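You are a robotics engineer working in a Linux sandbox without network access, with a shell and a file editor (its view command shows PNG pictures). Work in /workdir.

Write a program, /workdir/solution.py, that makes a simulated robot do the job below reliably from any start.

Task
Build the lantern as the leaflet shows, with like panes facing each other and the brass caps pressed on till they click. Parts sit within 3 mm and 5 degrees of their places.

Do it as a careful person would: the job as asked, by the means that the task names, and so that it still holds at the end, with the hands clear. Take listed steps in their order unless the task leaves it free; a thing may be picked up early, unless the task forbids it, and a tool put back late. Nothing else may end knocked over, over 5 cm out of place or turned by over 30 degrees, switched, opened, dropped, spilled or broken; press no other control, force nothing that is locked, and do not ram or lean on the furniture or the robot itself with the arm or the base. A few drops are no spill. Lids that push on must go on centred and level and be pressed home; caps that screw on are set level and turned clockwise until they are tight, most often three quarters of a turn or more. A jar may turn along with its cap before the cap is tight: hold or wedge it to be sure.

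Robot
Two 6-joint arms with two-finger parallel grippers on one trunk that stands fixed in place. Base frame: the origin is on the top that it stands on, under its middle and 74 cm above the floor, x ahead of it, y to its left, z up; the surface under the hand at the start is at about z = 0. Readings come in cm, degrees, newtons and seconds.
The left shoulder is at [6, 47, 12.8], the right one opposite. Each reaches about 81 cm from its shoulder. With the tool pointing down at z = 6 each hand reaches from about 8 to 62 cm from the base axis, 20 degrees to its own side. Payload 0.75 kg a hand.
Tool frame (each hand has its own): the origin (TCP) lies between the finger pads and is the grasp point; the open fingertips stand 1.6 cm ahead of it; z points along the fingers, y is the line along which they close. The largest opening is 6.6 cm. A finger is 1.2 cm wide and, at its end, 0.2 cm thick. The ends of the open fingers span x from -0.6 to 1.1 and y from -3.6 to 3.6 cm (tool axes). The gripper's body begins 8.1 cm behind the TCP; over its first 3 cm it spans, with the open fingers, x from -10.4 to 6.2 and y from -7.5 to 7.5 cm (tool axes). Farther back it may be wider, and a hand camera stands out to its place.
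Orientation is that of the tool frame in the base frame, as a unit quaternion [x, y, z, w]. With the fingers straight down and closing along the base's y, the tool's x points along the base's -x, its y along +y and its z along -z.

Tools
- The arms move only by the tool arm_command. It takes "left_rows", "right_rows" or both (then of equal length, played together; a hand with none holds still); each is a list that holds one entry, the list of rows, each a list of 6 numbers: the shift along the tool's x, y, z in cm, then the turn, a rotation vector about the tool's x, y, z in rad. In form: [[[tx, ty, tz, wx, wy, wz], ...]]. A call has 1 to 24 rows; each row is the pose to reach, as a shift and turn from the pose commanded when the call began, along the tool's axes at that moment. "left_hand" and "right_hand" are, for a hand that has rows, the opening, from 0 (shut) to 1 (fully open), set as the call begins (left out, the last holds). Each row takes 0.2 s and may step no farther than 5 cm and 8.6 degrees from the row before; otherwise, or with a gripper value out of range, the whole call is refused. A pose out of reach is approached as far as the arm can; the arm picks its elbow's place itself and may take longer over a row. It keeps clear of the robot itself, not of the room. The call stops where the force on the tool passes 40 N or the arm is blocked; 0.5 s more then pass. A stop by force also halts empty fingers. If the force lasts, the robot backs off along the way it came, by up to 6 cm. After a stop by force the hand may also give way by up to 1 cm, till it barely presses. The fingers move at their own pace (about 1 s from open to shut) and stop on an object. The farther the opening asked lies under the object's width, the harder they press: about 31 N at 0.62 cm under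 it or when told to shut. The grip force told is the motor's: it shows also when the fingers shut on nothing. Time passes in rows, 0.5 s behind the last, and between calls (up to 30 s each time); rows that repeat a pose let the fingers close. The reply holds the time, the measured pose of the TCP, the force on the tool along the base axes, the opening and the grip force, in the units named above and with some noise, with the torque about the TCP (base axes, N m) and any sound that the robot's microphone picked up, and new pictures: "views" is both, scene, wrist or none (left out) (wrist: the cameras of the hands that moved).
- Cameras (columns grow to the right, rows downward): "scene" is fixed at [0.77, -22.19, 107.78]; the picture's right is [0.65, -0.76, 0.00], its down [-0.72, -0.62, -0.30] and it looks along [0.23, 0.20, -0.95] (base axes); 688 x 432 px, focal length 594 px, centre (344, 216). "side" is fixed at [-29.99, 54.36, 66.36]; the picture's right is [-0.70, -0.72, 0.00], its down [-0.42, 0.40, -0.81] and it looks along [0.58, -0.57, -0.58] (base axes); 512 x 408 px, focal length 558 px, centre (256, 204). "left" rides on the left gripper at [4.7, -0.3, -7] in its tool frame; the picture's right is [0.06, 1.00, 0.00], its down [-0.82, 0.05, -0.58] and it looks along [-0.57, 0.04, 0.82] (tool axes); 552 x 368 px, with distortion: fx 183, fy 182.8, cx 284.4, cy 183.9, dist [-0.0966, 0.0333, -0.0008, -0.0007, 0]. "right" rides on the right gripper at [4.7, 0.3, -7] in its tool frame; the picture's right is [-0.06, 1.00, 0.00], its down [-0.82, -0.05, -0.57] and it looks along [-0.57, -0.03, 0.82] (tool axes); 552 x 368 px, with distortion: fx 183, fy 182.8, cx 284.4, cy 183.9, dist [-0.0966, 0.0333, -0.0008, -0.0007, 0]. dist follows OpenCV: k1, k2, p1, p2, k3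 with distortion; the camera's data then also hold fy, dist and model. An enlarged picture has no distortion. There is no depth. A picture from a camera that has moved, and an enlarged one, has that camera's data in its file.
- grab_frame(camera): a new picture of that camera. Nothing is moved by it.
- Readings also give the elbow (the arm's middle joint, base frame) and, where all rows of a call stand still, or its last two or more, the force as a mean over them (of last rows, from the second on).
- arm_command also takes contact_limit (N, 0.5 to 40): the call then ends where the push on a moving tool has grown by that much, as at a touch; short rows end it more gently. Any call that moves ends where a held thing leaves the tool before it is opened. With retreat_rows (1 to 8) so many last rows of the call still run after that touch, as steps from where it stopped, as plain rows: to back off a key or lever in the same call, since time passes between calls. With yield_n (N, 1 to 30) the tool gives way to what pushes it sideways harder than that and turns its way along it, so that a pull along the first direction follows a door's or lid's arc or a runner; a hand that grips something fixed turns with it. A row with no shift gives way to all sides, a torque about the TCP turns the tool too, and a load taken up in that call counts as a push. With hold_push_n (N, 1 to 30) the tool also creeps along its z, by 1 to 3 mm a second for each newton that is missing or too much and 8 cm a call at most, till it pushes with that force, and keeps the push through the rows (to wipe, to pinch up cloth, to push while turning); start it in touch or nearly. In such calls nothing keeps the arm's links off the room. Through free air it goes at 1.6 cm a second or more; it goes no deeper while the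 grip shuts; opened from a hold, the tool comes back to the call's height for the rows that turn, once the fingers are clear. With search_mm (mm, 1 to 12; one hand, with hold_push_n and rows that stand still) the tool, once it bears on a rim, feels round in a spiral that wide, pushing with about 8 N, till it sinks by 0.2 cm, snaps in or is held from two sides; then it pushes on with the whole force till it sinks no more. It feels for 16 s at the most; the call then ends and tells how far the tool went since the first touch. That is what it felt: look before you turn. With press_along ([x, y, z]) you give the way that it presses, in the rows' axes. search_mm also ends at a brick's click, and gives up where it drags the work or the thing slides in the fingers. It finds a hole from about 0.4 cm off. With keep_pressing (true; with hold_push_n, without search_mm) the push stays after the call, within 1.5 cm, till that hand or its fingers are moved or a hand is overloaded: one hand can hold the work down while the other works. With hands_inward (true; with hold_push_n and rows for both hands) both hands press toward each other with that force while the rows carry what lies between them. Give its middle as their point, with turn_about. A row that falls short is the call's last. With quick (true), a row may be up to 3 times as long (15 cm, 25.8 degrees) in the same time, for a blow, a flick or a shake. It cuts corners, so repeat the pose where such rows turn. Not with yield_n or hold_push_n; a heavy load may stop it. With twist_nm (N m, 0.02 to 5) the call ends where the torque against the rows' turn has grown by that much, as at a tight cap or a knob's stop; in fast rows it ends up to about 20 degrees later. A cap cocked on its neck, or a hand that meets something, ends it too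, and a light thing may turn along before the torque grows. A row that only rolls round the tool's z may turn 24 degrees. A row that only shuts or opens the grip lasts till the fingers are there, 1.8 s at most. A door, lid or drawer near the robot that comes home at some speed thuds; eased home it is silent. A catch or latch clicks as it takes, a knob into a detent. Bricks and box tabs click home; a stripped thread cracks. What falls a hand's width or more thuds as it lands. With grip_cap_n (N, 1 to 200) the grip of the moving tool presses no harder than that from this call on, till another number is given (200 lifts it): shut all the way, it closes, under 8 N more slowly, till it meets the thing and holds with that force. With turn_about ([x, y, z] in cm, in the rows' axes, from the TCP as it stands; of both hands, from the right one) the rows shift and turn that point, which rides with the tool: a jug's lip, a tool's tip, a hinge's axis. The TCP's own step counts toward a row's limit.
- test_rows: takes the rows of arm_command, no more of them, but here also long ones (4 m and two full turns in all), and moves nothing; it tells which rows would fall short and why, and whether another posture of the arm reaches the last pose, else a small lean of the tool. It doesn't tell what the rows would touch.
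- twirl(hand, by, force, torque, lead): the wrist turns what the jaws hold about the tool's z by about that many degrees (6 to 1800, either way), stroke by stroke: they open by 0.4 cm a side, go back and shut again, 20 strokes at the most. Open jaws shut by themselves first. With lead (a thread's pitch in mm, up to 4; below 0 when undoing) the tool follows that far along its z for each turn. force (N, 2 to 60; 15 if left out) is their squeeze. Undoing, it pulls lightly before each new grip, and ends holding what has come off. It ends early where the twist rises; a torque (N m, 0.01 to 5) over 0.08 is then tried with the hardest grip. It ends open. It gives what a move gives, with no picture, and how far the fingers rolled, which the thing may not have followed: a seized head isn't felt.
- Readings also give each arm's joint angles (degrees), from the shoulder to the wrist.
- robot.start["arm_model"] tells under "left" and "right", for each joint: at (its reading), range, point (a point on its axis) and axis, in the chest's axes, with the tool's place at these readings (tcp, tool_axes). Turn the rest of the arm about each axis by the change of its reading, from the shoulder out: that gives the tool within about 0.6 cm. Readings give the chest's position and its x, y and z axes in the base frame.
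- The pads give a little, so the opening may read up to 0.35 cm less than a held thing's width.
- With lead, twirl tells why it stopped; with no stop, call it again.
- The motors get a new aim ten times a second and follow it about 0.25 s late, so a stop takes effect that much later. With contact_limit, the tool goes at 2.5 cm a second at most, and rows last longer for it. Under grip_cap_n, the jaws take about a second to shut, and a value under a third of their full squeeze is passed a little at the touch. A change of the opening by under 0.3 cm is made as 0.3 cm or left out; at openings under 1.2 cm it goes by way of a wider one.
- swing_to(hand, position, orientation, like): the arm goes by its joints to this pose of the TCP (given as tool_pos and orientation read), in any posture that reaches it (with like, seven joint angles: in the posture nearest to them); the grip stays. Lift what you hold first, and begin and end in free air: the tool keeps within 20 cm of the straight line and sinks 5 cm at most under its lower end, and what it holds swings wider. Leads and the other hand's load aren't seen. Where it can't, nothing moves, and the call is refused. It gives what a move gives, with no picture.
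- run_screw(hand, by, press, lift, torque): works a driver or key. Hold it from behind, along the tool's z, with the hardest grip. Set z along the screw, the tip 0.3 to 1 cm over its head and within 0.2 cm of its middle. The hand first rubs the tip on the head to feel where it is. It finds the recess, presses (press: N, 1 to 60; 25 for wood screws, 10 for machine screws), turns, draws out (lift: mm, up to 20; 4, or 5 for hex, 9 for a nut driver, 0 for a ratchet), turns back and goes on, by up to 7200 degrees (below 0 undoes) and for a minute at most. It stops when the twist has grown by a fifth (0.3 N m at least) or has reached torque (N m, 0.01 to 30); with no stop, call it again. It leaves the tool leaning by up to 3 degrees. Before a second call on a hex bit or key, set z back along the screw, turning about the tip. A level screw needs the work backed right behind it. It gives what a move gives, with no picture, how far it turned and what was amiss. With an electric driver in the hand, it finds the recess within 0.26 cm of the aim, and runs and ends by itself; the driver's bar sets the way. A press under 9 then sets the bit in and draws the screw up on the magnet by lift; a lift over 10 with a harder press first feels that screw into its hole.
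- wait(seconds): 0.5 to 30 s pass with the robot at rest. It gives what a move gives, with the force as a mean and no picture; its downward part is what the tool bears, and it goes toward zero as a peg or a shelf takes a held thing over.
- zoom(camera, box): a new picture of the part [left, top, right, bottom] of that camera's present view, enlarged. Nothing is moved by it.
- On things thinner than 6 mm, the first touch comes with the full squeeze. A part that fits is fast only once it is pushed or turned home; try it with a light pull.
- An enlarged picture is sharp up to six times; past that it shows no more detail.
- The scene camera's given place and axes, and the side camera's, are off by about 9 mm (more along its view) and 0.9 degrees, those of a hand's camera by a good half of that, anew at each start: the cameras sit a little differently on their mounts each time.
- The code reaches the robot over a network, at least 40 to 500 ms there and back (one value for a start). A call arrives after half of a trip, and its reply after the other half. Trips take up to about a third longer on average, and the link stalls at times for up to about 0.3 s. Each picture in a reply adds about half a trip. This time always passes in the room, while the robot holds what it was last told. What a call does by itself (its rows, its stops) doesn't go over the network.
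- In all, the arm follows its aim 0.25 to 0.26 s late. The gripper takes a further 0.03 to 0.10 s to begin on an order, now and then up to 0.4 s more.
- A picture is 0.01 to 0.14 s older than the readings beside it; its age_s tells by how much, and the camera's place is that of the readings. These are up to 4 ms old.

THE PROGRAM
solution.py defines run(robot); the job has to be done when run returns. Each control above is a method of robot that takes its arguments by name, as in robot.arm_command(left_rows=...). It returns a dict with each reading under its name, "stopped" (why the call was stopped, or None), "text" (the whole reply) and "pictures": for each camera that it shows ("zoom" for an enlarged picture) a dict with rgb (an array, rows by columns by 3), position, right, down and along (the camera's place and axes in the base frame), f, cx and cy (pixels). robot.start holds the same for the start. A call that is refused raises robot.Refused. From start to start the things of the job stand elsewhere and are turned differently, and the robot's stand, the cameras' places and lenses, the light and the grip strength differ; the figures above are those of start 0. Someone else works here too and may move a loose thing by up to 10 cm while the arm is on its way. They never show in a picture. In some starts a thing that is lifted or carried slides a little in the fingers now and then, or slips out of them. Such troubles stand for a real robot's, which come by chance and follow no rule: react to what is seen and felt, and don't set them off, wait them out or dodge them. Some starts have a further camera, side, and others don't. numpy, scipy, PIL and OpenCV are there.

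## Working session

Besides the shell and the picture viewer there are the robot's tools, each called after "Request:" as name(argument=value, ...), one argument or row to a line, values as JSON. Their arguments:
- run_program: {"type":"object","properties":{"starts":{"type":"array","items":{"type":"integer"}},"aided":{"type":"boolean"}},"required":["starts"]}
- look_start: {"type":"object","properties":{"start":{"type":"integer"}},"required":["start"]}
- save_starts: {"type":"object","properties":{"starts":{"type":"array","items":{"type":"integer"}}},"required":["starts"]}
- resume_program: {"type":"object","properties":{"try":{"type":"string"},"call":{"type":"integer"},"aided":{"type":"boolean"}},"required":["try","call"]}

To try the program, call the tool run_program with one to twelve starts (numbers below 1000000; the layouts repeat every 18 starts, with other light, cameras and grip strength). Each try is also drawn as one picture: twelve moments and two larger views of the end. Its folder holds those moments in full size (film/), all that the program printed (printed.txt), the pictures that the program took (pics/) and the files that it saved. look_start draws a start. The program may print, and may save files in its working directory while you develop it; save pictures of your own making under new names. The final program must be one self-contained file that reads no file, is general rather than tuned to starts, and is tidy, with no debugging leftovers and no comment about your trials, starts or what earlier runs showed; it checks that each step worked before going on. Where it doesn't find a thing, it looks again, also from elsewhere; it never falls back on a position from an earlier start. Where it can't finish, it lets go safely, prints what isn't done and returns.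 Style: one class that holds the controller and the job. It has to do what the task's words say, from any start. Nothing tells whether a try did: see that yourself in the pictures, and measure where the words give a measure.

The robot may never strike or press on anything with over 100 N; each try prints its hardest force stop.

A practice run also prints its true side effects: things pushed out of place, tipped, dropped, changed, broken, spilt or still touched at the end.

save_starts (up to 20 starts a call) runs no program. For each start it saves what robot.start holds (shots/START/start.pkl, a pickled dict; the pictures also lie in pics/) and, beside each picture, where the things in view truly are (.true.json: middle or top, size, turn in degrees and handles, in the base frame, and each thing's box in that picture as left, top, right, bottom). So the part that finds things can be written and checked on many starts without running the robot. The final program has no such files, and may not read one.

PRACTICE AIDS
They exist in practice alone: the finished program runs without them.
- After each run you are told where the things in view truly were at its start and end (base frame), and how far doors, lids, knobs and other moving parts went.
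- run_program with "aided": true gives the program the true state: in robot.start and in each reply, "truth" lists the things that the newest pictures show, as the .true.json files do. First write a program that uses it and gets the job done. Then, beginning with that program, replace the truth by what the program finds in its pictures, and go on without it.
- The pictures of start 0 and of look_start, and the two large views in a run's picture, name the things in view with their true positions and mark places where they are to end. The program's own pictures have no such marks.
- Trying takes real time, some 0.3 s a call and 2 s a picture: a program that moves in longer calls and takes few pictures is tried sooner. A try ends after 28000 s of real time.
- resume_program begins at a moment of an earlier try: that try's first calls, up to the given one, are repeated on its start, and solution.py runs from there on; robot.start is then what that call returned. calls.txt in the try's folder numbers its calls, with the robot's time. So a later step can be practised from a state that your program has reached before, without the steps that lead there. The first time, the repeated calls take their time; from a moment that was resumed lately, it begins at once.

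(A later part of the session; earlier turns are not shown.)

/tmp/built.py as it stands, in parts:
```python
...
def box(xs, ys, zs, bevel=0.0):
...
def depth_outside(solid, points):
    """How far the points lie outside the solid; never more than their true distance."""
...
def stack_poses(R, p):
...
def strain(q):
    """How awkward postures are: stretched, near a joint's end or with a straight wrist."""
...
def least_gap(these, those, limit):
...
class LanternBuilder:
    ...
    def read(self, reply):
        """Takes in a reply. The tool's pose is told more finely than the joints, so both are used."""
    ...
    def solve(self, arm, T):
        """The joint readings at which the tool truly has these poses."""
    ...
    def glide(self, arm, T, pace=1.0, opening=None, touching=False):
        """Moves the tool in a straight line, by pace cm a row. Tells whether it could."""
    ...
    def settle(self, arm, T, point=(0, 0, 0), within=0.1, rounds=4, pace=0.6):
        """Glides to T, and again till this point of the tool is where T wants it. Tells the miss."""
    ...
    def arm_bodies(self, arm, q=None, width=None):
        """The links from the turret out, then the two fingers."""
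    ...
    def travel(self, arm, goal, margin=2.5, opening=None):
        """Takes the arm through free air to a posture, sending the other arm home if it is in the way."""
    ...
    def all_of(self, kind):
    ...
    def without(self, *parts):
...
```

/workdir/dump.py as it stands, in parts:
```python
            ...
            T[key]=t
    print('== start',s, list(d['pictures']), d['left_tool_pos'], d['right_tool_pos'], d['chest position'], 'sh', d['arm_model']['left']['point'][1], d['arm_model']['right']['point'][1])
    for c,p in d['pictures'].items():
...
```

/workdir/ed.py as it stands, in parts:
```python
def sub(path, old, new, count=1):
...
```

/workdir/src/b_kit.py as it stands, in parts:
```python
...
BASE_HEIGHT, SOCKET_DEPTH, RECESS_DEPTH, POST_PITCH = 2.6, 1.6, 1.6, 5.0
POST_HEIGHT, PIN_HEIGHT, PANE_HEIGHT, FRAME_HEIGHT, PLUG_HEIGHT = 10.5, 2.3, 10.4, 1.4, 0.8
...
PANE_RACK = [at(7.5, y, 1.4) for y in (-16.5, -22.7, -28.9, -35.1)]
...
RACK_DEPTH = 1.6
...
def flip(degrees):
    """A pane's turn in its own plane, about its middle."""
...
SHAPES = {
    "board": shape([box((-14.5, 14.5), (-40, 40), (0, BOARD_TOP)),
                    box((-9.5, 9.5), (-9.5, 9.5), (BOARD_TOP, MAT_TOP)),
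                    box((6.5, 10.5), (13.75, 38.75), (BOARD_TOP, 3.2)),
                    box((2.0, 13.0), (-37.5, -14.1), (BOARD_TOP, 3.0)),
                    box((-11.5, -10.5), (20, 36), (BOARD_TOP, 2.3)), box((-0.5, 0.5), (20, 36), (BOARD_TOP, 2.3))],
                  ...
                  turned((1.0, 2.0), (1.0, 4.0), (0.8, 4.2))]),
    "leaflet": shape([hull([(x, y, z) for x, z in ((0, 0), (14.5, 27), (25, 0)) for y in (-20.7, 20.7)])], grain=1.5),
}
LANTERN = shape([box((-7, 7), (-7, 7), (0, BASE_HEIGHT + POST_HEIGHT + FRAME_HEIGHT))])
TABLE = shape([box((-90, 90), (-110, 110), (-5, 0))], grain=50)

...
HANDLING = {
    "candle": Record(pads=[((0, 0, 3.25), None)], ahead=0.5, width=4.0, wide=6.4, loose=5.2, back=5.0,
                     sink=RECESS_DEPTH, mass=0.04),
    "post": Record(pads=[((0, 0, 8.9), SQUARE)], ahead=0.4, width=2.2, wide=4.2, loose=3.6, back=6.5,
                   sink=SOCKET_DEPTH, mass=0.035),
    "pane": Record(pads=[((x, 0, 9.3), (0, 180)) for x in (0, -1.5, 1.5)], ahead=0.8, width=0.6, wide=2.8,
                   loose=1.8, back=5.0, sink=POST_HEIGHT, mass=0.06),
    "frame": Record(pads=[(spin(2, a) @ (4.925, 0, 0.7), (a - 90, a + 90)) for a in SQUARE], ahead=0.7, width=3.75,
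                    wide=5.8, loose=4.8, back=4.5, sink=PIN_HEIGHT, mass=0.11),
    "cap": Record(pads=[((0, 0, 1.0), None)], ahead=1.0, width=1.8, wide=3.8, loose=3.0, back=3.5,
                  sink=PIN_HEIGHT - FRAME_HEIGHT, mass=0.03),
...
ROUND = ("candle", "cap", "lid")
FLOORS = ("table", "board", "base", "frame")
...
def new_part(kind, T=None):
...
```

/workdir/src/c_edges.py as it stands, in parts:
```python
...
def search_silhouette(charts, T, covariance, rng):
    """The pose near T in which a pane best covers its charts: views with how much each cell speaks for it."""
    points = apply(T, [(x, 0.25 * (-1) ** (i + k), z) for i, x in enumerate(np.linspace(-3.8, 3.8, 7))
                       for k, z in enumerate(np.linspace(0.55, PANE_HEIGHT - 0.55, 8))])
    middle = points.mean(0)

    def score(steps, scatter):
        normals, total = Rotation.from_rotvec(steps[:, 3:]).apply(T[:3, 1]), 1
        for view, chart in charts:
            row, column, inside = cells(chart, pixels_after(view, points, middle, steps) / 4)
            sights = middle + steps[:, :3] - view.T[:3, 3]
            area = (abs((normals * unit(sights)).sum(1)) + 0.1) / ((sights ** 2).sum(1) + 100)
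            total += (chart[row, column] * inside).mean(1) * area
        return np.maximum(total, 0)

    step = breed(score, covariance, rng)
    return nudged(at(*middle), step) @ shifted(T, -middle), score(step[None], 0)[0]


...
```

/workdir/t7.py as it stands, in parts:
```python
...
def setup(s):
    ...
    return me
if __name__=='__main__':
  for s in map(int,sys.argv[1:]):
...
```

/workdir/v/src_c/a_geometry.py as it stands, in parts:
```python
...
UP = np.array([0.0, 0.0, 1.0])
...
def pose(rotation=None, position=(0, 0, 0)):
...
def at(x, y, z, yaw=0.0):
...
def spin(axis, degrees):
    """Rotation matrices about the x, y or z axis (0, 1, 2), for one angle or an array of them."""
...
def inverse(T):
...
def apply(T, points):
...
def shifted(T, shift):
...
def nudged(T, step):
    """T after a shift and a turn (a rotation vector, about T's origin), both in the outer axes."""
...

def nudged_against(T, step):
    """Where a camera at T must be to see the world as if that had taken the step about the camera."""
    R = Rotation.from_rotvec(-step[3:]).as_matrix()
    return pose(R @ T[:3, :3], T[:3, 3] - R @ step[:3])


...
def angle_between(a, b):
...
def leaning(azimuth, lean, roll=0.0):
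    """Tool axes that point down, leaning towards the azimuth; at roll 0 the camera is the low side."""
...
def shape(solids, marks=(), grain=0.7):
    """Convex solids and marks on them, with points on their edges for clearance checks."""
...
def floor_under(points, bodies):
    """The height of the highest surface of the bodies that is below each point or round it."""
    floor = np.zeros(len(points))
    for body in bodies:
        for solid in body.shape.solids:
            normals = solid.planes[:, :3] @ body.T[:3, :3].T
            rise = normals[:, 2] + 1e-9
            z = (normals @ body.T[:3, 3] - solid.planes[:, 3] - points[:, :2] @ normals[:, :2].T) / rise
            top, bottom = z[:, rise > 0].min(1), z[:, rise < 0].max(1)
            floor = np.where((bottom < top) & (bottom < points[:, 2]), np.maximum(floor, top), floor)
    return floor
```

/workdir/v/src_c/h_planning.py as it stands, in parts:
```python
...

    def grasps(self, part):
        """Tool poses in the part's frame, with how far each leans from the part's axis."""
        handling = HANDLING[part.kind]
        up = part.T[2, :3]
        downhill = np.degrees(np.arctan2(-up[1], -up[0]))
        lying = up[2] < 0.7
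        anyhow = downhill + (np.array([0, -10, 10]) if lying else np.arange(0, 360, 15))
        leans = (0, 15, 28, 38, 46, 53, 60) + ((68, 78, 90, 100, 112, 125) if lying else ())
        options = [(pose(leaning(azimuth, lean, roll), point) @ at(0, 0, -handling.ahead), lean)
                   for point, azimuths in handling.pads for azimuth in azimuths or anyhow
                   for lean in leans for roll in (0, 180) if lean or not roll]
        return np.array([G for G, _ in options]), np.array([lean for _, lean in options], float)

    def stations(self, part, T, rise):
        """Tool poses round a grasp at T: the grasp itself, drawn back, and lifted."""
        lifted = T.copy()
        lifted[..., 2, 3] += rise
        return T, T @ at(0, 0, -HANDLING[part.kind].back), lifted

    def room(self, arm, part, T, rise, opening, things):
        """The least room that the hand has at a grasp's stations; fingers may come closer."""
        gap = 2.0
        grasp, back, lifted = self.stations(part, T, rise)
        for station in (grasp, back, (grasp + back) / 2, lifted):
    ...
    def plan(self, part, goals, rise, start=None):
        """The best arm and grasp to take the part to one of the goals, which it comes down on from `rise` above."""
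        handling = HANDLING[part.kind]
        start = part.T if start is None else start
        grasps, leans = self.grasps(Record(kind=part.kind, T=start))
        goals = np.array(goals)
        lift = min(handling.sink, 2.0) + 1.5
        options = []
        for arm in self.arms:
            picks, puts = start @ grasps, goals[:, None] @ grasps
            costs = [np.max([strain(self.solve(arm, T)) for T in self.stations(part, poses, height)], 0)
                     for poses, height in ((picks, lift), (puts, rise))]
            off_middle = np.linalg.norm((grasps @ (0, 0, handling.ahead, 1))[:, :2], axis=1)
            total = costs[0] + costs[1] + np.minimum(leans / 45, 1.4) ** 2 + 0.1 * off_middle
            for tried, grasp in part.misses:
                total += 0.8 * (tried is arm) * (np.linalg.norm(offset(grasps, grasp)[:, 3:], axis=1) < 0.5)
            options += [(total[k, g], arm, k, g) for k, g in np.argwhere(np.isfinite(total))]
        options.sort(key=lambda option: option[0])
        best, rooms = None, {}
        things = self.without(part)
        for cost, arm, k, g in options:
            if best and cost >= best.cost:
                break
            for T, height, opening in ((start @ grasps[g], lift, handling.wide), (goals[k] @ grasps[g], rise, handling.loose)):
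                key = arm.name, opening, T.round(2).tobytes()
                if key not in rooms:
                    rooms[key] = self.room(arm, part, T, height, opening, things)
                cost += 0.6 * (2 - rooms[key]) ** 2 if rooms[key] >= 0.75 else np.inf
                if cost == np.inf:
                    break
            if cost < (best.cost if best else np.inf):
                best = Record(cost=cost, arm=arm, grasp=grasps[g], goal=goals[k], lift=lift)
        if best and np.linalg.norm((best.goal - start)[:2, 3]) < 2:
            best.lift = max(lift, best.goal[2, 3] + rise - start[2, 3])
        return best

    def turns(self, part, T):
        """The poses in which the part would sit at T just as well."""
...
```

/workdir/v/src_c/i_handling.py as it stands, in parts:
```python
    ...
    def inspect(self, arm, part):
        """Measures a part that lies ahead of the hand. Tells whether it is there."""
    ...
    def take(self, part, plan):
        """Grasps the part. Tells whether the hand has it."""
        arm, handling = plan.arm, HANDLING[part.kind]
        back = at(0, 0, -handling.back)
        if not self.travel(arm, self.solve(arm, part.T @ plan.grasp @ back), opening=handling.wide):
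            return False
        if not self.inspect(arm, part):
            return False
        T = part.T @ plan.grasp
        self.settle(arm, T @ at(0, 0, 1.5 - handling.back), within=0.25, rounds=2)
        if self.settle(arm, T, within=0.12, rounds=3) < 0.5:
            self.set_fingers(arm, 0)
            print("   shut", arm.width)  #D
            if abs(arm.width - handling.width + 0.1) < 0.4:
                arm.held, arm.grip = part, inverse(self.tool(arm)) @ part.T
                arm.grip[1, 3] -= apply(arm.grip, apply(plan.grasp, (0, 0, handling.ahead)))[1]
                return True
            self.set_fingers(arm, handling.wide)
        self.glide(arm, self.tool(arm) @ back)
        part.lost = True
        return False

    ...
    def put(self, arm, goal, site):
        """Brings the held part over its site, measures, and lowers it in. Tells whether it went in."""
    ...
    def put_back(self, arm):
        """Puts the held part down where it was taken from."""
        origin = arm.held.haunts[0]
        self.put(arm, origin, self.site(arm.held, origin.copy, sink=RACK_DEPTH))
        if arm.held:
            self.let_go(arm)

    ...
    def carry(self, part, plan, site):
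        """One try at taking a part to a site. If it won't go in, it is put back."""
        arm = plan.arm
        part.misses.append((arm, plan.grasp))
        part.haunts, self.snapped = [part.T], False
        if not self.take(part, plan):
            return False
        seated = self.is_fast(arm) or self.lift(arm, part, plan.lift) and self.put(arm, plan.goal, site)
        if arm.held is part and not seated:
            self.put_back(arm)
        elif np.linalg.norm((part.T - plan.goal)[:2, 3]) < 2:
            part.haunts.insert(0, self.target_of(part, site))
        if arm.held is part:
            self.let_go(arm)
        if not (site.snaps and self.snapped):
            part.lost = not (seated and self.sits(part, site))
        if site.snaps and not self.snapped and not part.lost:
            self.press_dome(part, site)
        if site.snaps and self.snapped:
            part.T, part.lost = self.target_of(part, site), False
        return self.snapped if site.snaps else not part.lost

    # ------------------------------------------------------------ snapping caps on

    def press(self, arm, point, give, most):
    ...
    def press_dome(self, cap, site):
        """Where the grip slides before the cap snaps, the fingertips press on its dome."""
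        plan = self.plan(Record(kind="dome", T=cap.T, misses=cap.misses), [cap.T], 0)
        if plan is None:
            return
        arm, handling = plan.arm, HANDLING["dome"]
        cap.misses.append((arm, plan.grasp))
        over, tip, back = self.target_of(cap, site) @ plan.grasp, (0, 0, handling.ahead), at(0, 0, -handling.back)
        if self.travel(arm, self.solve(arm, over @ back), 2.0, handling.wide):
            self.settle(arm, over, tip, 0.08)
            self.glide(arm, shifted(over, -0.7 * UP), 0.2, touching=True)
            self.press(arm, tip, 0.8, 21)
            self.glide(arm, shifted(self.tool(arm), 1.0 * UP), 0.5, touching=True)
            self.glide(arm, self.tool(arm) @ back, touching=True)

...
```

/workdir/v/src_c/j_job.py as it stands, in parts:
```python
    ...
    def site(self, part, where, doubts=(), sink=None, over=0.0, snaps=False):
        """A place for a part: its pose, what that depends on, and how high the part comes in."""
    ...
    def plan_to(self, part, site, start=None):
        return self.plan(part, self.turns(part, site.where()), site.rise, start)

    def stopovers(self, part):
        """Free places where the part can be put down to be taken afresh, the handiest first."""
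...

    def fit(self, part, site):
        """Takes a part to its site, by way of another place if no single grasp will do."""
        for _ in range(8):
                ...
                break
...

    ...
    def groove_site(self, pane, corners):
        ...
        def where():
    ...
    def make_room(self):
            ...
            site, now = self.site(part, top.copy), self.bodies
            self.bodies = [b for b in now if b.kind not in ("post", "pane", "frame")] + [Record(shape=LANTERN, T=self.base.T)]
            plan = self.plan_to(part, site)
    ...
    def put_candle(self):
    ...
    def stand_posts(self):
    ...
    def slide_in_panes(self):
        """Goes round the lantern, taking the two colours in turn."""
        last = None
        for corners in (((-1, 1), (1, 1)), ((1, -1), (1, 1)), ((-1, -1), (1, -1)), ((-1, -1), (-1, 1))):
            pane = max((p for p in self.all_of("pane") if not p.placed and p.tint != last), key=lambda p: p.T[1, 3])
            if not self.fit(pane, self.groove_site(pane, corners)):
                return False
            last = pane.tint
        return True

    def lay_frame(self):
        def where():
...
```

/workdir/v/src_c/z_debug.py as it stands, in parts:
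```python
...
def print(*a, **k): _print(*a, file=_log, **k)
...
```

```bash
cd /workdir; cat > /tmp/e.py <<'E'
from ed import sub
sub('a_geometry.py','''            floor = np.where((bottom < top) & (bottom < points[:, 2]), np.maximum(floor, top), floor)
    return floor
''','''            floor = np.where((bottom < top) & (bottom < points[:, 2]), np.maximum(floor, top), floor)
    return floor


def let_down(shape, T, floors):
    """The pose in which a shape at T comes to lie on the floors, tipped as they make it."""
    for _ in range(3):
        points, centre = apply(T, shape.points), apply(T, shape.centre)
        lifts = floor_under(points + 3 * UP, floors) - points[:, 2]
        planes = ConvexHull(np.c_[(points - centre)[:, :2], lifts], qhull_options="QJ").equations
        planes = planes[planes[:, 2] > 0.1]
        heights = -planes[:, 3] / planes[:, 2]
        T = nudged_about(T, np.r_[0, 0, heights.min(), np.cross(UP, planes[heights.argmin(), :3])], centre)
    return T
''')
sub('a_geometry.py','''def nudged_against(''','''def nudged_about(T, step, pivot):
    return nudged(pose(None, pivot), step) @ shifted(T, -pivot)


def nudged_against(''')
sub('c_edges.py','nudged(at(*middle), step) @ shifted(T, -middle), score','nudged_about(T, step, middle), score')
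sub('b_kit.py','''    "pane": Record(pads=[((x, 0, 9.3), (0, 180)) for x in (0, -1.5, 1.5)], ahead=0.8, width=0.6, wide=2.8,
                   loose=1.8, back=5.0, sink=POST_HEIGHT, mass=0.06),
''','''    "pane": Record(pads=[((x, 0, 9.3), (0, 180)) for x in (0, -1.5, 1.5)]
                   + [((3.25 * side, 0, z), (90 + 90 * side,)) for side in (-1, 1) for z in (9.3, 7.8, 6.3)],
                   ahead=0.8, width=0.6, wide=2.8, loose=1.8, back=5.0, sink=POST_HEIGHT, mass=0.06),
    "face": Record(pads=[((0, 0, 0.8), None)], ahead=1.6, wide=4.5, loose=4.5, back=3.0, sink=0),
''')
s=open('src/h_planning.py').read()
i=s.index('    def grasps('); j=s.index('    def stations(')
s=s[:i]+'''    def grasps(self, part):
        """Tool poses in the part's frame, how awkward each is, and by how much the tool comes in askew.

        A fallen pane can be taken with the tool steeper than the pane is: one finger goes under its
        edge, and the pane swings up into the grip.
        """
        handling = HANDLING[part.kind]
        up = part.T[2, :3]
        downhill = np.degrees(np.arctan2(-up[1], -up[0]))
        fallen = up[2] < (0.98 if part.kind == "pane" else 0.7)
        anyhow = downhill + (np.array([0, -10, 10]) if fallen else np.arange(0, 360, 15))
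        leans = (0, 15, 28, 38, 46, 53, 60) + ((68, 78, 90, 100, 112, 125) if fallen else ())
        skews = (0, 18, 32, 42) if part.kind == "pane" and abs(up[1]) > 0.5 else (0,)
        options = []
        for point, azimuths in handling.pads:
            for azimuth, lean, roll, skew in itertools.product(azimuths or anyhow, leans, (0, 180), skews):
                if lean or not roll:
                    G = pose(leaning(azimuth, lean, roll), point) @ at(0, 0, -handling.ahead)
                    cost = min(lean / 45, 1.4) ** 2 + 0.1 * np.hypot(*point[:2]) + skew / 60
                    options.append((G, cost, skew * np.sign(up @ G[:3, 1])))
        return map(np.array, zip(*options))

'''+s[j:]
open('src/h_planning.py','w').write(s)
sub('h_planning.py','''        grasps, leans = self.grasps(Record(kind=part.kind, T=start))
        goals = np.array(goals)
        lift = min(handling.sink, 2.0) + 1.5
        options = []
        for arm in self.arms:
            picks, puts = start @ grasps, goals[:, None] @ grasps
            costs = [np.max([strain(self.solve(arm, T)) for T in self.stations(part, poses, height)], 0)
                     for poses, height in ((picks, lift), (puts, rise))]
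            off_middle = np.linalg.norm((grasps @ (0, 0, handling.ahead, 1))[:, :2], axis=1)
            total = costs[0] + costs[1] + np.minimum(leans / 45, 1.4) ** 2 + 0.1 * off_middle
''','''        grasps, awkwardness, angles = self.grasps(Record(kind=part.kind, T=start))
        skews = stack_poses(spin(0, angles), 1.2 * UP) @ at(0, 0, -1.2)
        picks, puts = start @ grasps @ skews, np.array(goals)[:, None] @ grasps
        lifts = min(handling.sink, 2.0) + 1.5 + abs(angles) / 6
        options = []
        for arm in self.arms:
            costs = [np.max([strain(self.solve(arm, T)) for T in self.stations(part, poses, height)], 0)
                     for poses, height in ((picks, lifts), (puts, rise))]
            total = costs[0] + costs[1] + awkwardness
''')
sub('h_planning.py','''((start @ grasps[g], lift, handling.wide), (goals[k] @ grasps[g], rise, handling.loose))''','''((picks[g], lifts[g], handling.wide), (puts[k, g], rise, handling.loose))''')
sub('h_planning.py','''                best = Record(cost=cost, arm=arm, grasp=grasps[g], goal=goals[k], lift=lift)
''','''                best = Record(cost=cost, arm=arm, start=start, grasp=grasps[g], skew=skews[g], goal=goals[k], lift=lifts[g])
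''')
sub('h_planning.py','''best.lift = max(lift, ''','''best.lift = max(best.lift, ''')
sub('i_handling.py','''        back = at(0, 0, -handling.back)
        if not self.travel(arm, self.solve(arm, part.T @ plan.grasp @ back), opening=handling.wide):
            return False
        if not self.inspect(arm, part):
            return False
        T = part.T @ plan.grasp
''','''        back, askew = at(0, 0, -handling.back), abs(plan.skew[1, 2])
        if not self.travel(arm, self.solve(arm, part.T @ plan.grasp @ plan.skew @ back), opening=handling.wide):
            return False
        if not self.inspect(arm, part):
            return False
        T = part.T @ plan.grasp @ plan.skew
''')
sub('i_handling.py','''            if abs(arm.width - handling.width + 0.1) < 0.4:
                arm.held, arm.grip = part, inverse(self.tool(arm)) @ part.T
''','''            if -0.5 < arm.width - handling.width < 0.3 + 2.5 * askew:
                arm.held, arm.grip = part, plan.skew @ inverse(self.tool(arm)) @ part.T
''')
sub('i_handling.py','''        part.haunts, self.snapped = [part.T], False
''','''        part.T, part.haunts, self.snapped = plan.start, [plan.start], False
''')
sub('i_handling.py','''        """Puts the held part down where it was taken from."""
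        origin = arm.held.haunts[0]
        self.put(arm, origin, self.site(arm.held, origin.copy, sink=RACK_DEPTH))
''','''        """Puts the held part down where it was taken from, or else where the hand has room for that."""
        part = arm.held
        for T in part.haunts[:1] + [turn for T in self.stopovers(part) for turn in self.turns(part, T)]:
            tool = T @ inverse(arm.grip)
            if strain(self.solve(arm, tool)) < np.inf and self.room(arm, part, tool, 3, arm.width, self.without(part)) > 0.4:
                part.haunts = [T]
                self.put(arm, T, self.site(part, T.copy, sink=RACK_DEPTH))
                break
''')
sub('j_job.py','''        return self.plan(part, self.turns(part, site.where()), site.rise, start)
''','''        starts = [part.T if start is None else start]
        if part.kind == "pane" and starts[0][2, 2] < 0.7:
            starts.append(starts[0] @ flip(180))
        plans = [self.plan(part, self.turns(part, site.where()), site.rise, T) for T in starts]
        return min(filter(None, plans), key=lambda plan: plan.cost, default=None)
''')
sub('j_job.py','''    def fit(self, part, site):''','''    def slides(self, pane):
        """Ways in which a fallen pane could be slid till it juts out over an edge, the shortest first."""
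        floors = [b for b in self.bodies if b.kind in FLOORS]
        others = self.without(pane, *floors)
        pads = np.array([point for point, _ in HANDLING["pane"].pads])
        pads = np.vstack([pads, apply(flip(180), pads)])
        room, ways = min(least_gap([pane], others, 0.8), 0.8) - 0.4, []
        for heading in spin(2, np.arange(0, 360, 30))[:, :, 0]:
            way = [pane.T]
            while len(way) < 16:
                T = let_down(pane.shape, shifted(way[-1], heading), floors)
                rise = (apply(T, pane.shape.centre) - apply(way[-1], pane.shape.centre))[2]
                if abs(rise) > 0.4 or least_gap([Record(shape=pane.shape, T=T)], others, 0.8) < room:
                    break
                way = way + [T]
                if len(way) > 2 and (apply(T, pads)[:, 2] - floor_under(apply(T, pads), floors)).max() > 1.5:
                    ways.append(way)
        return sorted(ways, key=len)

    def drag(self, pane):
        """Slides a fallen pane under the fingertips to where a finger gets under it. Tells whether it tried."""
        face = pose(spin(0, -90 * np.sign(pane.T[2, 1])), pane.shape.centre)
        slots, options = [self.site(pane, T.copy, sink=RACK_DEPTH) for T in self.stopovers(pane)], []
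        for way in self.slides(pane)[:60] if slots and len(options) < 4 else ():
            plan = self.plan(Record(kind="face", T=pane.T @ face, misses=[]), [way[-1] @ face], 0)
            short = plan and self.plan_to(pane, slots[0], way[-2])
            second = short and self.plan_to(pane, slots[0], way[-1])
            if second:
                options.append((plan.cost + second.cost + len(way) / 10, plan, way))
            if len(options) == 4:
                break
        if options:
            _, plan, way = min(options, key=lambda option: option[0])
            print("DRAG", apply(pane.T, pane.shape.centre), apply(way[-1], pane.shape.centre), plan.arm.name, [round(o[0], 2) for o in options])  #D
            self.stroke(plan.arm, [T @ face @ plan.grasp for T in way])
            pane.lost, pane.haunts = True, [way[-1]]
        return bool(options)

    def fit(self, part, site):''')
sub('j_job.py''',''' if slots and len(options) < 4 else ()''',''' if slots else ()''')
sub('j_job.py','''            if plan is None:
                part.lost, part.haunts = True, [part.T]
            elif self.carry(part, plan, site):
                break
''','''            if plan and self.carry(part, plan, site):
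                break
            if not plan and not (part.kind == "pane" and self.drag(part)):
                part.lost, part.haunts = True, [part.T]
''')
sub('j_job.py','''        """Goes round the lantern, taking the two colours in turn."""
        last = None
        for corners in (((-1, 1), (1, 1)), ((1, -1), (1, 1)), ((-1, -1), (1, -1)), ((-1, -1), (-1, 1))):
            pane = max((p for p in self.all_of("pane") if not p.placed and p.tint != last), key=lambda p: p.T[1, 3])
            if not self.fit(pane, self.groove_site(pane, corners)):
                return False
            last = pane.tint
        return True
''','''        """Goes round the lantern with the two colours in turn. A pane that can't be had waits for the others."""
        sides = (((-1, 1), (1, 1)), ((1, -1), (1, 1)), ((-1, -1), (1, -1)), ((-1, -1), (-1, 1)))
        panes = sorted(self.all_of("pane"), key=lambda pane: -pane.T[1, 3])
        first, second = [[pane for pane in panes if (pane.tint == panes[0].tint) == like] for like in (True, False)]
        waiting = list(zip((first[0], second[0], first[1], second[1]), sides))
        for _ in range(2):
            waiting = [(pane, side) for pane, side in waiting if not self.fit(pane, self.groove_site(pane, side))]
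        return not waiting
''')
sub('i_handling.py','''    # ------------------------------------------------------------ snapping caps on
''','''    def stroke(self, arm, way):
        """Draws the fingertips along tool poses that lie just above a face, and lightly presses them on it."""
        handling = HANDLING["face"]
        tip, back = (0, 0, handling.ahead), at(0, 0, -handling.back)
        if self.travel(arm, self.solve(arm, way[0] @ back), 2.0, handling.wide):
            self.settle(arm, way[0], tip)
            goals = [shifted(T, -1.1 * UP) for T in way]
            if all(self.glide(arm, T, 0.3, touching=True) for T in goals[::2] + goals[-1:]):
                lag = (apply(way[-1], tip) - apply(self.tool(arm), tip)) * (1, 1, 0)
                print("   stroke", lag, apply(self.tool(arm), tip), arm.force)  #D
                self.glide(arm, shifted(goals[-1], lag), 0.3, touching=True)
            self.glide(arm, shifted(self.tool(arm), 1.5 * UP), 0.5, touching=True)
            self.glide(arm, self.tool(arm) @ back, touching=True)

    # ------------------------------------------------------------ snapping caps on
''')
E
python3 /tmp/e.py
cat > t16.py <<'E'
exec(open('t7.py').read().split("if __name__")[0])
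def prep(s,k):
    me=setup(s)
    def carry(part,plan,site):
        print('    carry',plan.arm.name,'cost %.2f'%plan.cost,'pad',apply(plan.grasp,(0,0,.8)),'dir',plan.grasp[:3,2],'skew %.0f'%np.degrees(np.arcsin(plan.skew[2,1])),'->',plan.goal[:3,3])
        part.T=plan.goal; return True
    out=sys.stdout; sys.stdout=open('/dev/null','w')
    me.carry=carry; me.put_candle(); me.stand_posts(); sys.stdout=out
    def search(part,guesses=(),views=()):
        part.T=guesses[0]; part.lost=False; return True
    me.search=search; me.stroke=lambda *a:None
    return me
sides = (((-1, 1), (1, 1)), ((1, -1), (1, 1)), ((-1, -1), (1, -1)), ((-1, -1), (-1, 1)))
if __name__=='__main__':
  rng=np.random.default_rng(1)
  for s in map(int,sys.argv[1:]):
    me=prep(s,0); panes=me.all_of('pane'); floors=[b for b in me.bodies if b.kind in FLOORS]
    for k,p in enumerate(panes):
        for way in (1,-1):
            T0=shifted(PANE_RACK[k],(rng.normal()*1,rng.normal()*.5+way*.3,1.6))@at(0,0,0,rng.normal()*5)
            if way==-1 and k<3:
                for a in range(0,90):
                    p.T=T0@pose(spin(0,a))
                    if least_gap([p],[panes[k+1]],1)<0.05: break
            else: p.T=let_down(p.shape,T0@pose(spin(0,-way*90)),floors)
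            g=least_gap([p],me.without(p,*floors),2)
            print('== start',s,'pane',k,way,apply(p.T,p.shape.centre),'tilt %.0f'%angle_between(p.T[:3,2],UP),'gap %.1f'%g); t0=time.time()
            if g<-0.2: continue
            p.lost=False; p.misses=[]
            n=[0]; f=me.search
            def search(*a):
                n[0]+=1; return n[0]<2 and f(*a)
            me.search=search
            print('   ',me.fit(p,me.groove_site(p,sides[k])),'%.0f s'%(time.time()-t0)); me.search=f
        p.T=me.groove_site(p,sides[k]).where(); p.placed=True
E
timeout 560 python3 t16.py 0 | cut -c1-150
```

```text
== start 0 pane 0 1 [  7.7  -10.59   3.95] tilt 84 gap -0.6
== start 0 pane 0 -1 [  6.31 -19.18   7.36] tilt 33 gap 0.0
FIT pane [  6.2  -16.35   3.  ] None
FIT pane [  6.2  -16.35   3.  ] None
    False 12 s
== start 0 pane 1 1 [  6.8  -16.91   3.3 ] tilt 90 gap 1.1
FIT pane [  6.96 -22.11   3.3 ] None
FIT pane [  6.96 -22.11   3.3 ] None
    False 26 s
== start 0 pane 1 -1 [  7.92 -25.58   7.5 ] tilt 30 gap 0.0
FIT pane [  7.79 -22.99   3.  ] None
FIT pane [  7.79 -22.99   3.  ] None
    False 1 s
== start 0 pane 2 1 [  6.98 -23.49   3.3 ] tilt 90 gap 1.6
FIT pane [  6.76 -28.68   3.3 ] None
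DRAG [  6.98 -23.49   3.3 ] [  4.48 -27.82   3.3 ] right [np.float64(3.1), np.float64(2.99), np.float64(3.11), np.float64(4.14)]
FIT pane [  4.26 -33.01   3.3 ] None
REARRANGE pane [  4.26 -33.01   3.3 ] [  7.5 -28.9   1.4] [0. 0. 1.] right 1.72 [-0.26  0.   -0.97]
    carry right cost 1.72 pad [3.25 0.   9.3 ] dir [-0.26  0.   -0.97] skew 32 -> [  7.5 -28.9   1.4]
FIT pane [  7.5 -28.9   1.4] ('right', np.float64(0.0), array([ 0.,  0., -1.]), array([-1.,  0., -0.]))
    carry right cost 0.00 pad [0.  0.  9.3] dir [ 0.  0. -1.] skew 0 -> [ 0.  -5.   4.2]
    True 134 s
== start 0 pane 2 -1 [  8.03 -31.86   7.46] tilt 31 gap -0.0
FIT pane [  8.1  -29.18   3.  ] None
REARRANGE pane [  8.1  -29.18   3.  ] [  7.5 -28.9   1.4] [0. 0. 1.] right 1.49 [ 0.  0. -1.]
    carry right cost 1.49 pad [-3.25  0.    6.3 ] dir [ 0.  0. -1.] skew 42 -> [  7.5 -28.9   1.4]
FIT pane [  7.5 -28.9   1.4] ('right', np.float64(0.0), array([ 0.,  0., -1.]), array([-1.,  0., -0.]))
    carry right cost 0.00 pad [0.  0.  9.3] dir [ 0.  0. -1.] skew 0 -> [ 0.  -5.   4.2]
    True 2 s
== start 0 pane 3 1 [  6.71 -29.73   3.3 ] tilt 90 gap 2.0
FIT pane [  6.72 -34.93   3.3 ] None
DRAG [  6.71 -29.73   3.3 ] [  3.71 -29.73   3.3 ] right [np.float64(2.68), np.float64(2.63), np.float64(2.63), np.float64(3.64)]
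FIT pane [  3.72 -34.93   3.3 ] None
REARRANGE pane [  3.72 -34.93   3.3 ] [  7.5 -28.9   1.4] [0. 0. 1.] right 1.55 [-0.26  0.   -0.97]
    carry right cost 1.55 pad [3.25 0.   9.3 ] dir [-0.26  0.   -0.97] skew 32 -> [  7.5 -28.9   1.4]
FIT pane [  7.5 -28.9   1.4] ('right', np.float64(0.11), array([-0.26,  0.  , -0.97]), array([ 0.97, -0.  , -0.26]))
    carry right cost 0.11 pad [0.  0.  9.3] dir [-0.26  0.   -0.97] skew 0 -> [-5.   0.   4.2]
    True 95 s
== start 0 pane 3 -1 [  7.68 -39.93   2.2 ] tilt 110 gap -0.2
```

```bash
cd /workdir; cat > /tmp/e.py <<'E'
from ed import sub
sub('h_planning.py','''        skews = (0, 18, 32, 42) if part.kind == "pane" and abs(up[1]) > 0.5 else (0,)
        options = []
        for point, azimuths in handling.pads:
            for azimuth, lean, roll, skew in itertools.product(azimuths or anyhow, leans, (0, 180), skews):
                if lean or not roll:
                    G = pose(leaning(azimuth, lean, roll), point) @ at(0, 0, -handling.ahead)
                    cost = min(lean / 45, 1.4) ** 2 + 0.1 * np.hypot(*point[:2]) + skew / 60
                    options.append((G, cost, skew * np.sign(up @ G[:3, 1])))
''','''        options = []
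        for point, azimuths in handling.pads:
            for azimuth, lean, roll in itertools.product(azimuths or anyhow, leans, (0, 180)):
                G = pose(leaning(azimuth, lean, roll), point) @ at(0, 0, -handling.ahead)
                at_edge = part.kind == "pane" and depth_outside(SHAPES["pane"].solids[0], point - 1.45 * G[:3, 2]) > 0
                for skew in (0, 18, 32, 42) if at_edge and abs(up[1]) > 0.5 else (0,) if lean or not roll else ():
                    cost = min(lean / 45, 1.4) ** 2 + 0.1 * np.hypot(*point[:2]) + skew / 60
                    options.append((G, cost, skew * np.sign(up @ G[:3, 1])))
''')
sub('h_planning.py','''        options = []
        for arm in self.arms:
            costs = [''','''        things, options = self.without(part), []
        tips = [picks[:, :3] @ (x, y * handling.wide / 2, 1.5, 1) for x, y in ((0, -1), (0, 1), (-0.5, 0), (0.5, 0))]
        for points in tips[:2] + [picks[:, :3] @ (0, y, -7.5, 1) for y in (-7.5, 7.5)]:
            awkwardness[points[:, 2] < floor_under(points + 3 * UP, [b for b in things if b.kind in ("board", "base")])] = np.inf
        for arm in self.arms:
            costs = [''')
sub('h_planning.py','''        tips = [picks[:, :3] @ (x, y * handling.wide / 2, 1.5, 1) for x, y in ((0, -1), (0, 1), (-0.5, 0), (0.5, 0))]
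        for points in tips[:2] + [picks[:, :3] @ (0, y, -7.5, 1) for y in (-7.5, 7.5)]:
''','''        for side, (y, z) in itertools.product((-1, 1), ((handling.wide / 2, 1.5), (7.5, -7.5))):
            points = picks[:, :3] @ (0, side * y, z, 1)
''')
sub('h_planning.py','''        things = self.without(part)
        for cost, arm''','''        for cost, arm''')
sub('j_job.py','''[Record(shape=LANTERN, T=self.base.T)]''','''[new_part("lantern", self.base.T)]''')
sub('b_kit.py','''    "leaflet": shape(''','''    "lantern": shape([box((-7, 7), (-7, 7), (0, BASE_HEIGHT + POST_HEIGHT + FRAME_HEIGHT))]),
    "leaflet": shape(''')
sub('b_kit.py','''LANTERN = shape([box((-7, 7), (-7, 7), (0, BASE_HEIGHT + POST_HEIGHT + FRAME_HEIGHT))])
''','')
E
python3 /tmp/e.py
cat > t17.py <<'E'
exec(open('t16.py').read().split("if __name__=='__main__':\n  rng")[0])
me=prep(0,0); panes=me.all_of('pane'); floors=[b for b in me.bodies if b.kind in FLOORS]
print([(b.kind,b.T[:2,3]) for b in me.bodies if b.kind in ROUND])
p=panes[0]; T0=shifted(PANE_RACK[0],(-1.3,.15,1.6))
for a in range(0,90):
    p.T=T0@pose(spin(0,a))
    if least_gap([p],[panes[1]],1)<0.05: break
G,c,ang=me.grasps(p); skews = stack_poses(spin(0, ang), 1.2 * UP) @ at(0, 0, -1.2); arm=me.arms[1]
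for g,a,S in zip(G,ang,skews):
    T=p.T@g@S; st=max(strain(me.solve(arm,x)) for x in me.stations(p,T,3.5))
    if a==0 and st<9:
        parts=me.arm_bodies(arm,me.solve(arm,T),2.8)
        who=sorted((round(least_gap(parts[k:k+n],[b],2),1),nm,b.kind) for k,n,nm in((2,1,'fore'),(3,1,'hand'),(4,2,'fing')) for b in me.without(p))[:2]
        r=me.room(arm,p,T,3.5,2.8,me.without(p))
        if who[0][0]>-0.45: print(apply(g,(0,0,.8)),g[:3,2],g[1,1],'strain %.1f room %.2f'%(st,r),who)
E
python3 t17.py | sed 's/np.float64//g'
```

```text
[('candle', array([0., 0.])), ('lid', array([ -2.4, -16.9])), ('cap', array([ -6.3, -37.4])), ('cap', array([ 12.8, -41.7])), ('cap', array([10.6,  9.7])), ('cap', array([-18., -18.]))]
[0.  0.  9.3] [ 0.  0. -1.] 1.0 strain 0.0 room 0.42 [((-0.3), 'fing', 'pane'), ((1.2), 'fing', 'pane')]
[0.  0.  9.3] [ 0.26  0.   -0.97] 1.0 strain 0.0 room 0.47 [((-0.2), 'fing', 'pane'), ((1.1), 'fing', 'pane')]
[0.  0.  9.3] [ 0.47  0.   -0.88] 1.0 strain 0.7 room 0.41 [((-0.3), 'fing', 'pane'), ((0.9), 'fing', 'pane')]
[0.  0.  9.3] [ 0.72  0.   -0.69] 1.0 strain 2.3 room 0.44 [((-0.3), 'fing', 'pane'), ((0.9), 'fing', 'pane')]
[0.  0.  9.3] [ 0.72  0.   -0.69] -1.0 strain 1.3 room 0.41 [((-0.3), 'fing', 'pane'), ((0.9), 'fing', 'pane')]
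[0.  0.  9.3] [ 0.8  0.  -0.6] -1.0 strain 0.9 room 0.40 [((-0.3), 'fing', 'pane'), ((1.1), 'fing', 'pane')]
[0.  0.  9.3] [ 0.87  0.   -0.5 ] -1.0 strain 0.8 room 0.41 [((-0.3), 'fing', 'pane'), ((1.1), 'fing', 'pane')]
[0.  0.  9.3] [ 0.93  0.   -0.37] -1.0 strain 0.7 room 0.45 [((-0.3), 'fing', 'pane'), ((1.7), 'fing', 'pane')]
[0.  0.  9.3] [ 0.98  0.   -0.21] -1.0 strain 0.6 room -0.05 [((-0.3), 'fing', 'pane'), ((-0.1), 'hand', 'lid')]
[0.  0.  9.3] [-0.  0. -1.] 1.0 strain 0.0 room 0.42 [((-0.3), 'fing', 'pane'), ((1.2), 'fing', 'pane')]
[0.  0.  9.3] [-0.26  0.   -0.97] 1.0 strain 0.0 room 0.48 [((-0.2), 'fing', 'pane'), ((1.0), 'fing', 'pane')]
[0.  0.  9.3] [-0.47  0.   -0.88] 1.0 strain 0.0 room 0.41 [((-0.3), 'fing', 'pane'), ((0.8), 'fing', 'pane')]
[0.  0.  9.3] [-0.62  0.   -0.79] 1.0 strain 0.0 room 0.43 [((-0.3), 'fing', 'pane'), ((0.7), 'hand', 'leaflet')]
[-1.5  0.   9.3] [ 0.  0. -1.] 1.0 strain 0.0 room 0.42 [((-0.3), 'fing', 'pane'), ((1.2), 'fing', 'pane')]
[-1.5  0.   9.3] [ 0.26  0.   -0.97] 1.0 strain 0.0 room 0.47 [((-0.2), 'fing', 'pane'), ((1.3), 'fing', 'pane')]
[-1.5  0.   9.3] [ 0.47  0.   -0.88] 1.0 strain 0.8 room 0.41 [((-0.3), 'fing', 'pane'), ((1.4), 'fing', 'pane')]
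[-1.5  0.   9.3] [ 0.47  0.   -0.88] -1.0 strain 1.2 room 0.41 [((-0.3), 'fing', 'pane'), ((1.3), 'fing', 'pane')]
[-1.5  0.   9.3] [ 0.72  0.   -0.69] 1.0 strain 1.6 room 0.44 [((-0.3), 'fing', 'pane'), ((1.3), 'fing', 'pane')]
[-1.5  0.   9.3] [ 0.72  0.   -0.69] -1.0 strain 1.0 room 0.43 [((-0.3), 'fing', 'pane'), ((1.2), 'fing', 'pane')]
[-1.5  0.   9.3] [ 0.8  0.  -0.6] -1.0 strain 0.7 room 0.40 [((-0.3), 'fing', 'pane'), ((1.4), 'fing', 'pane')]
[-1.5  0.   9.3] [ 0.87  0.   -0.5 ] -1.0 strain 0.6 room 0.41 [((-0.3), 'fing', 'pane'), ((1.9), 'fing', 'pane')]
[-1.5  0.   9.3] [ 0.93  0.   -0.37] -1.0 strain 0.6 room 0.33 [((-0.4), 'fing', 'pane'), (2, 'fing', 'base')]
[-1.5  0.   9.3] [ 0.98  0.   -0.21] -1.0 strain 0.5 room 0.34 [((-0.4), 'fing', 'pane'), ((0.4), 'hand', 'board')]
[-1.5  0.   9.3] [1. 0. 0.] 1.0 strain 1.3 room 0.35 [((-0.4), 'fing', 'pane'), ((0.5), 'hand', 'lid')]
[-1.5  0.   9.3] [-0.  0. -1.] 1.0 strain 0.0 room 0.42 [((-0.3), 'fing', 'pane'), ((1.2), 'fing', 'pane')]
[-1.5  0.   9.3] [-0.26  0.   -0.97] 1.0 strain 0.0 room 0.48 [((-0.2), 'fing', 'pane'), ((1.0), 'fing', 'pane')]
[-1.5  0.   9.3] [-0.47  0.   -0.88] 1.0 strain 0.0 room 0.28 [((-0.3), 'fing', 'pane'), ((0.3), 'hand', 'pane')]
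[-1.5  0.   9.3] [-0.62  0.   -0.79] 1.0 strain 0.0 room -0.18 [((-0.3), 'fing', 'pane'), ((-0.2), 'hand', 'pane')]
[-1.5  0.   9.3] [-0.72  0.   -0.69] 1.0 strain 0.0 room -0.44 [((-0.4), 'hand', 'pane'), ((-0.3), 'fing', 'pane')]
[1.5 0.  9.3] [ 0.  0. -1.] 1.0 strain 0.0 room 0.42 [((-0.3), 'fing', 'pane'), ((1.2), 'fing', 'pane')]
[1.5 0.  9.3] [ 0.26  0.   -0.97] 1.0 strain 0.0 room 0.47 [((-0.2), 'fing', 'pane'), ((1.1), 'fing', 'pane')]
[1.5 0.  9.3] [ 0.47  0.   -0.88] 1.0 strain 0.7 room 0.41 [((-0.3), 'fing', 'pane'), ((0.9), 'fing', 'pane')]
[1.5 0.  9.3] [ 0.72  0.   -0.69] -1.0 strain 1.7 room 0.41 [((-0.3), 'fing', 'pane'), ((0.9), 'fing', 'pane')]
[1.5 0.  9.3] [ 0.8  0.  -0.6] -1.0 strain 1.1 room 0.40 [((-0.3), 'fing', 'pane'), ((0.9), 'fing', 'pane')]
[1.5 0.  9.3] [ 0.87  0.   -0.5 ] -1.0 strain 0.9 room 0.41 [((-0.3), 'fing', 'pane'), ((0.9), 'fing', 'pane')]
[1.5 0.  9.3] [ 0.93  0.   -0.37] -1.0 strain 0.8 room 0.41 [((-0.3), 'fing', 'pane'), ((0.9), 'hand', 'lid')]
[1.5 0.  9.3] [-0.  0. -1.] 1.0 strain 0.0 room 0.42 [((-0.3), 'fing', 'pane'), ((1.2), 'fing', 'pane')]
[1.5 0.  9.3] [-0.26  0.   -0.97] 1.0 strain 0.0 room 0.48 [((-0.2), 'fing', 'pane'), ((1.0), 'fing', 'pane')]
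[1.5 0.  9.3] [-0.47  0.   -0.88] 1.0 strain 0.0 room 0.41 [((-0.3), 'fing', 'pane'), ((0.9), 'fing', 'pane')]
[1.5 0.  9.3] [-0.62  0.   -0.79] 1.0 strain 0.0 room -0.44 [((-0.4), 'hand', 'leaflet'), ((-0.3), 'fing', 'pane')]
[-3.25  0.    9.3 ] [ 0.  0. -1.] 1.0 strain 0.0 room 0.42 [((-0.3), 'fing', 'pane'), ((1.2), 'fing', 'pane')]
[-3.25  0.    9.3 ] [ 0.26  0.   -0.97] 1.0 strain 0.0 room 0.49 [((-0.2), 'fing', 'pane'), ((1.3), 'fing', 'pane')]
[-3.25  0.    9.3 ] [ 0.47  0.   -0.88] 1.0 strain 0.9 room 0.41 [((-0.3), 'fing', 'pane'), ((1.4), 'fing', 'pane')]
[-3.25  0.    9.3 ] [ 0.47  0.   -0.88] -1.0 strain 0.9 room 0.41 [((-0.3), 'fing', 'pane'), ((1.3), 'fing', 'pane')]
[-3.25  0.    9.3 ] [ 0.72  0.   -0.69] 1.0 strain 0.9 room 0.44 [((-0.3), 'fing', 'pane'), ((1.7), 'fing', 'pane')]
[-3.25  0.    9.3 ] [ 0.72  0.   -0.69] -1.0 strain 0.7 room 0.44 [((-0.3), 'fing', 'pane'), (2, 'fing', 'base')]
[-3.25  0.    9.3 ] [ 0.8  0.  -0.6] -1.0 strain 0.5 room 0.43 [((-0.3), 'fing', 'pane'), (2, 'fing', 'base')]
[-3.25  0.    9.3 ] [ 0.87  0.   -0.5 ] -1.0 strain 0.5 room 0.41 [((-0.3), 'fing', 'pane'), (2, 'fing', 'base')]
[-3.25  0.    9.3 ] [ 0.93  0.   -0.37] -1.0 strain 0.5 room 0.46 [((-0.2), 'fing', 'pane'), (2, 'fing', 'base')]
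[-3.25  0.    9.3 ] [ 0.98  0.   -0.21] -1.0 strain 0.4 room 0.38 [((-0.2), 'fing', 'pane'), ((0.4), 'hand', 'board')]
[-3.25  0.    9.3 ] [1. 0. 0.] 1.0 strain 1.3 room 0.41 [((-0.3), 'fing', 'pane'), ((1.6), 'hand', 'lid')]
[-3.25  0.    9.3 ] [0.98 0.   0.17] 1.0 strain 0.7 room 0.43 [((-0.3), 'fing', 'pane'), ((0.5), 'hand', 'lid')]
[-3.25  0.    7.8 ] [ 0.  0. -1.] 1.0 strain 0.0 room 0.37 [((-0.3), 'fing', 'pane'), ((0.9), 'fing', 'pane')]
[-3.25  0.    7.8 ] [ 0.26  0.   -0.97] 1.0 strain 0.1 room 0.40 [((-0.3), 'fing', 'pane'), ((0.9), 'fing', 'pane')]
[-3.25  0.    7.8 ] [ 0.72  0.   -0.69] -1.0 strain 0.8 room 0.56 [((-0.1), 'fing', 'pane'), (2, 'fing', 'base')]
[-3.25  0.    7.8 ] [ 0.8  0.  -0.6] -1.0 strain 0.6 room 0.53 [((-0.2), 'fing', 'pane'), (2, 'fing', 'base')]
[-3.25  0.    7.8 ] [ 0.87  0.   -0.5 ] -1.0 strain 0.5 room 0.50 [((-0.2), 'fing', 'pane'), (2, 'fing', 'base')]
[-3.25  0.    7.8 ] [ 0.93  0.   -0.37] -1.0 strain 0.5 room 0.54 [((-0.2), 'fing', 'pane'), ((1.0), 'hand', 'board')]
[-3.25  0.    7.8 ] [1. 0. 0.] 1.0 strain 1.0 room 0.58 [((-0.1), 'fing', 'pane'), ((0.6), 'hand', 'lid')]
[-3.25  0.    7.8 ] [0.98 0.   0.17] 1.0 strain 0.5 room -0.36 [((-0.4), 'hand', 'lid'), ((-0.2), 'fing', 'pane')]
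[-3.25  0.    6.3 ] [ 0.  0. -1.] 1.0 strain 0.0 room 0.10 [((-0.3), 'fing', 'pane'), ((0.1), 'hand', 'pane')]
[-3.25  0.    6.3 ] [ 0.26  0.   -0.97] 1.0 strain 0.2 room 0.43 [((-0.3), 'fing', 'pane'), ((0.4), 'hand', 'pane')]
[-3.25  0.    6.3 ] [ 0.72  0.   -0.69] -1.0 strain 0.9 room 0.79 [((0.1), 'fing', 'pane'), (2, 'fing', 'base')]
[-3.25  0.    6.3 ] [ 0.8  0.  -0.6] -1.0 strain 0.7 room 0.87 [((0.2), 'fing', 'pane'), (2, 'fing', 'base')]
[-3.25  0.    6.3 ] [ 0.87  0.   -0.5 ] -1.0 strain 0.6 room 0.96 [((0.3), 'fing', 'pane'), ((1.4), 'hand', 'board')]
[-3.25  0.    6.3 ] [ 0.93  0.   -0.37] -1.0 strain 0.5 room -0.22 [((-0.2), 'hand', 'board'), ((0.3), 'fing', 'pane')]
[-3.25  0.    6.3 ] [1. 0. 0.] 1.0 strain 0.8 room -0.24 [((-0.2), 'hand', 'lid'), ((0.3), 'hand', 'board')]
[3.25 0.   9.3 ] [-0.  0. -1.] 1.0 strain 0.0 room 0.42 [((-0.3), 'fing', 'pane'), ((1.2), 'fing', 'pane')]
[3.25 0.   9.3 ] [-0.26  0.   -0.97] 1.0 strain 0.0 room 0.48 [((-0.2), 'fing', 'pane'), ((1.3), 'fing', 'pane')]
[3.25 0.   9.3 ] [-0.47  0.   -0.88] 1.0 strain 0.0 room 0.16 [((-0.3), 'fing', 'pane'), ((0.2), 'hand', 'leaflet')]
[3.25 0.   7.8 ] [-0.26  0.   -0.97] 1.0 strain 0.0 room 0.40 [((-0.3), 'fing', 'pane'), ((0.9), 'fing', 'pane')]
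[3.25 0.   7.8 ] [-0.47  0.   -0.88] 1.0 strain 0.0 room -0.45 [((-0.4), 'hand', 'leaflet'), ((-0.3), 'fing', 'pane')]
[3.25 0.   6.3 ] [-0.26  0.   -0.97] 1.0 strain 0.0 room -0.22 [((-0.3), 'fing', 'pane'), ((-0.2), 'hand', 'pane')]
```

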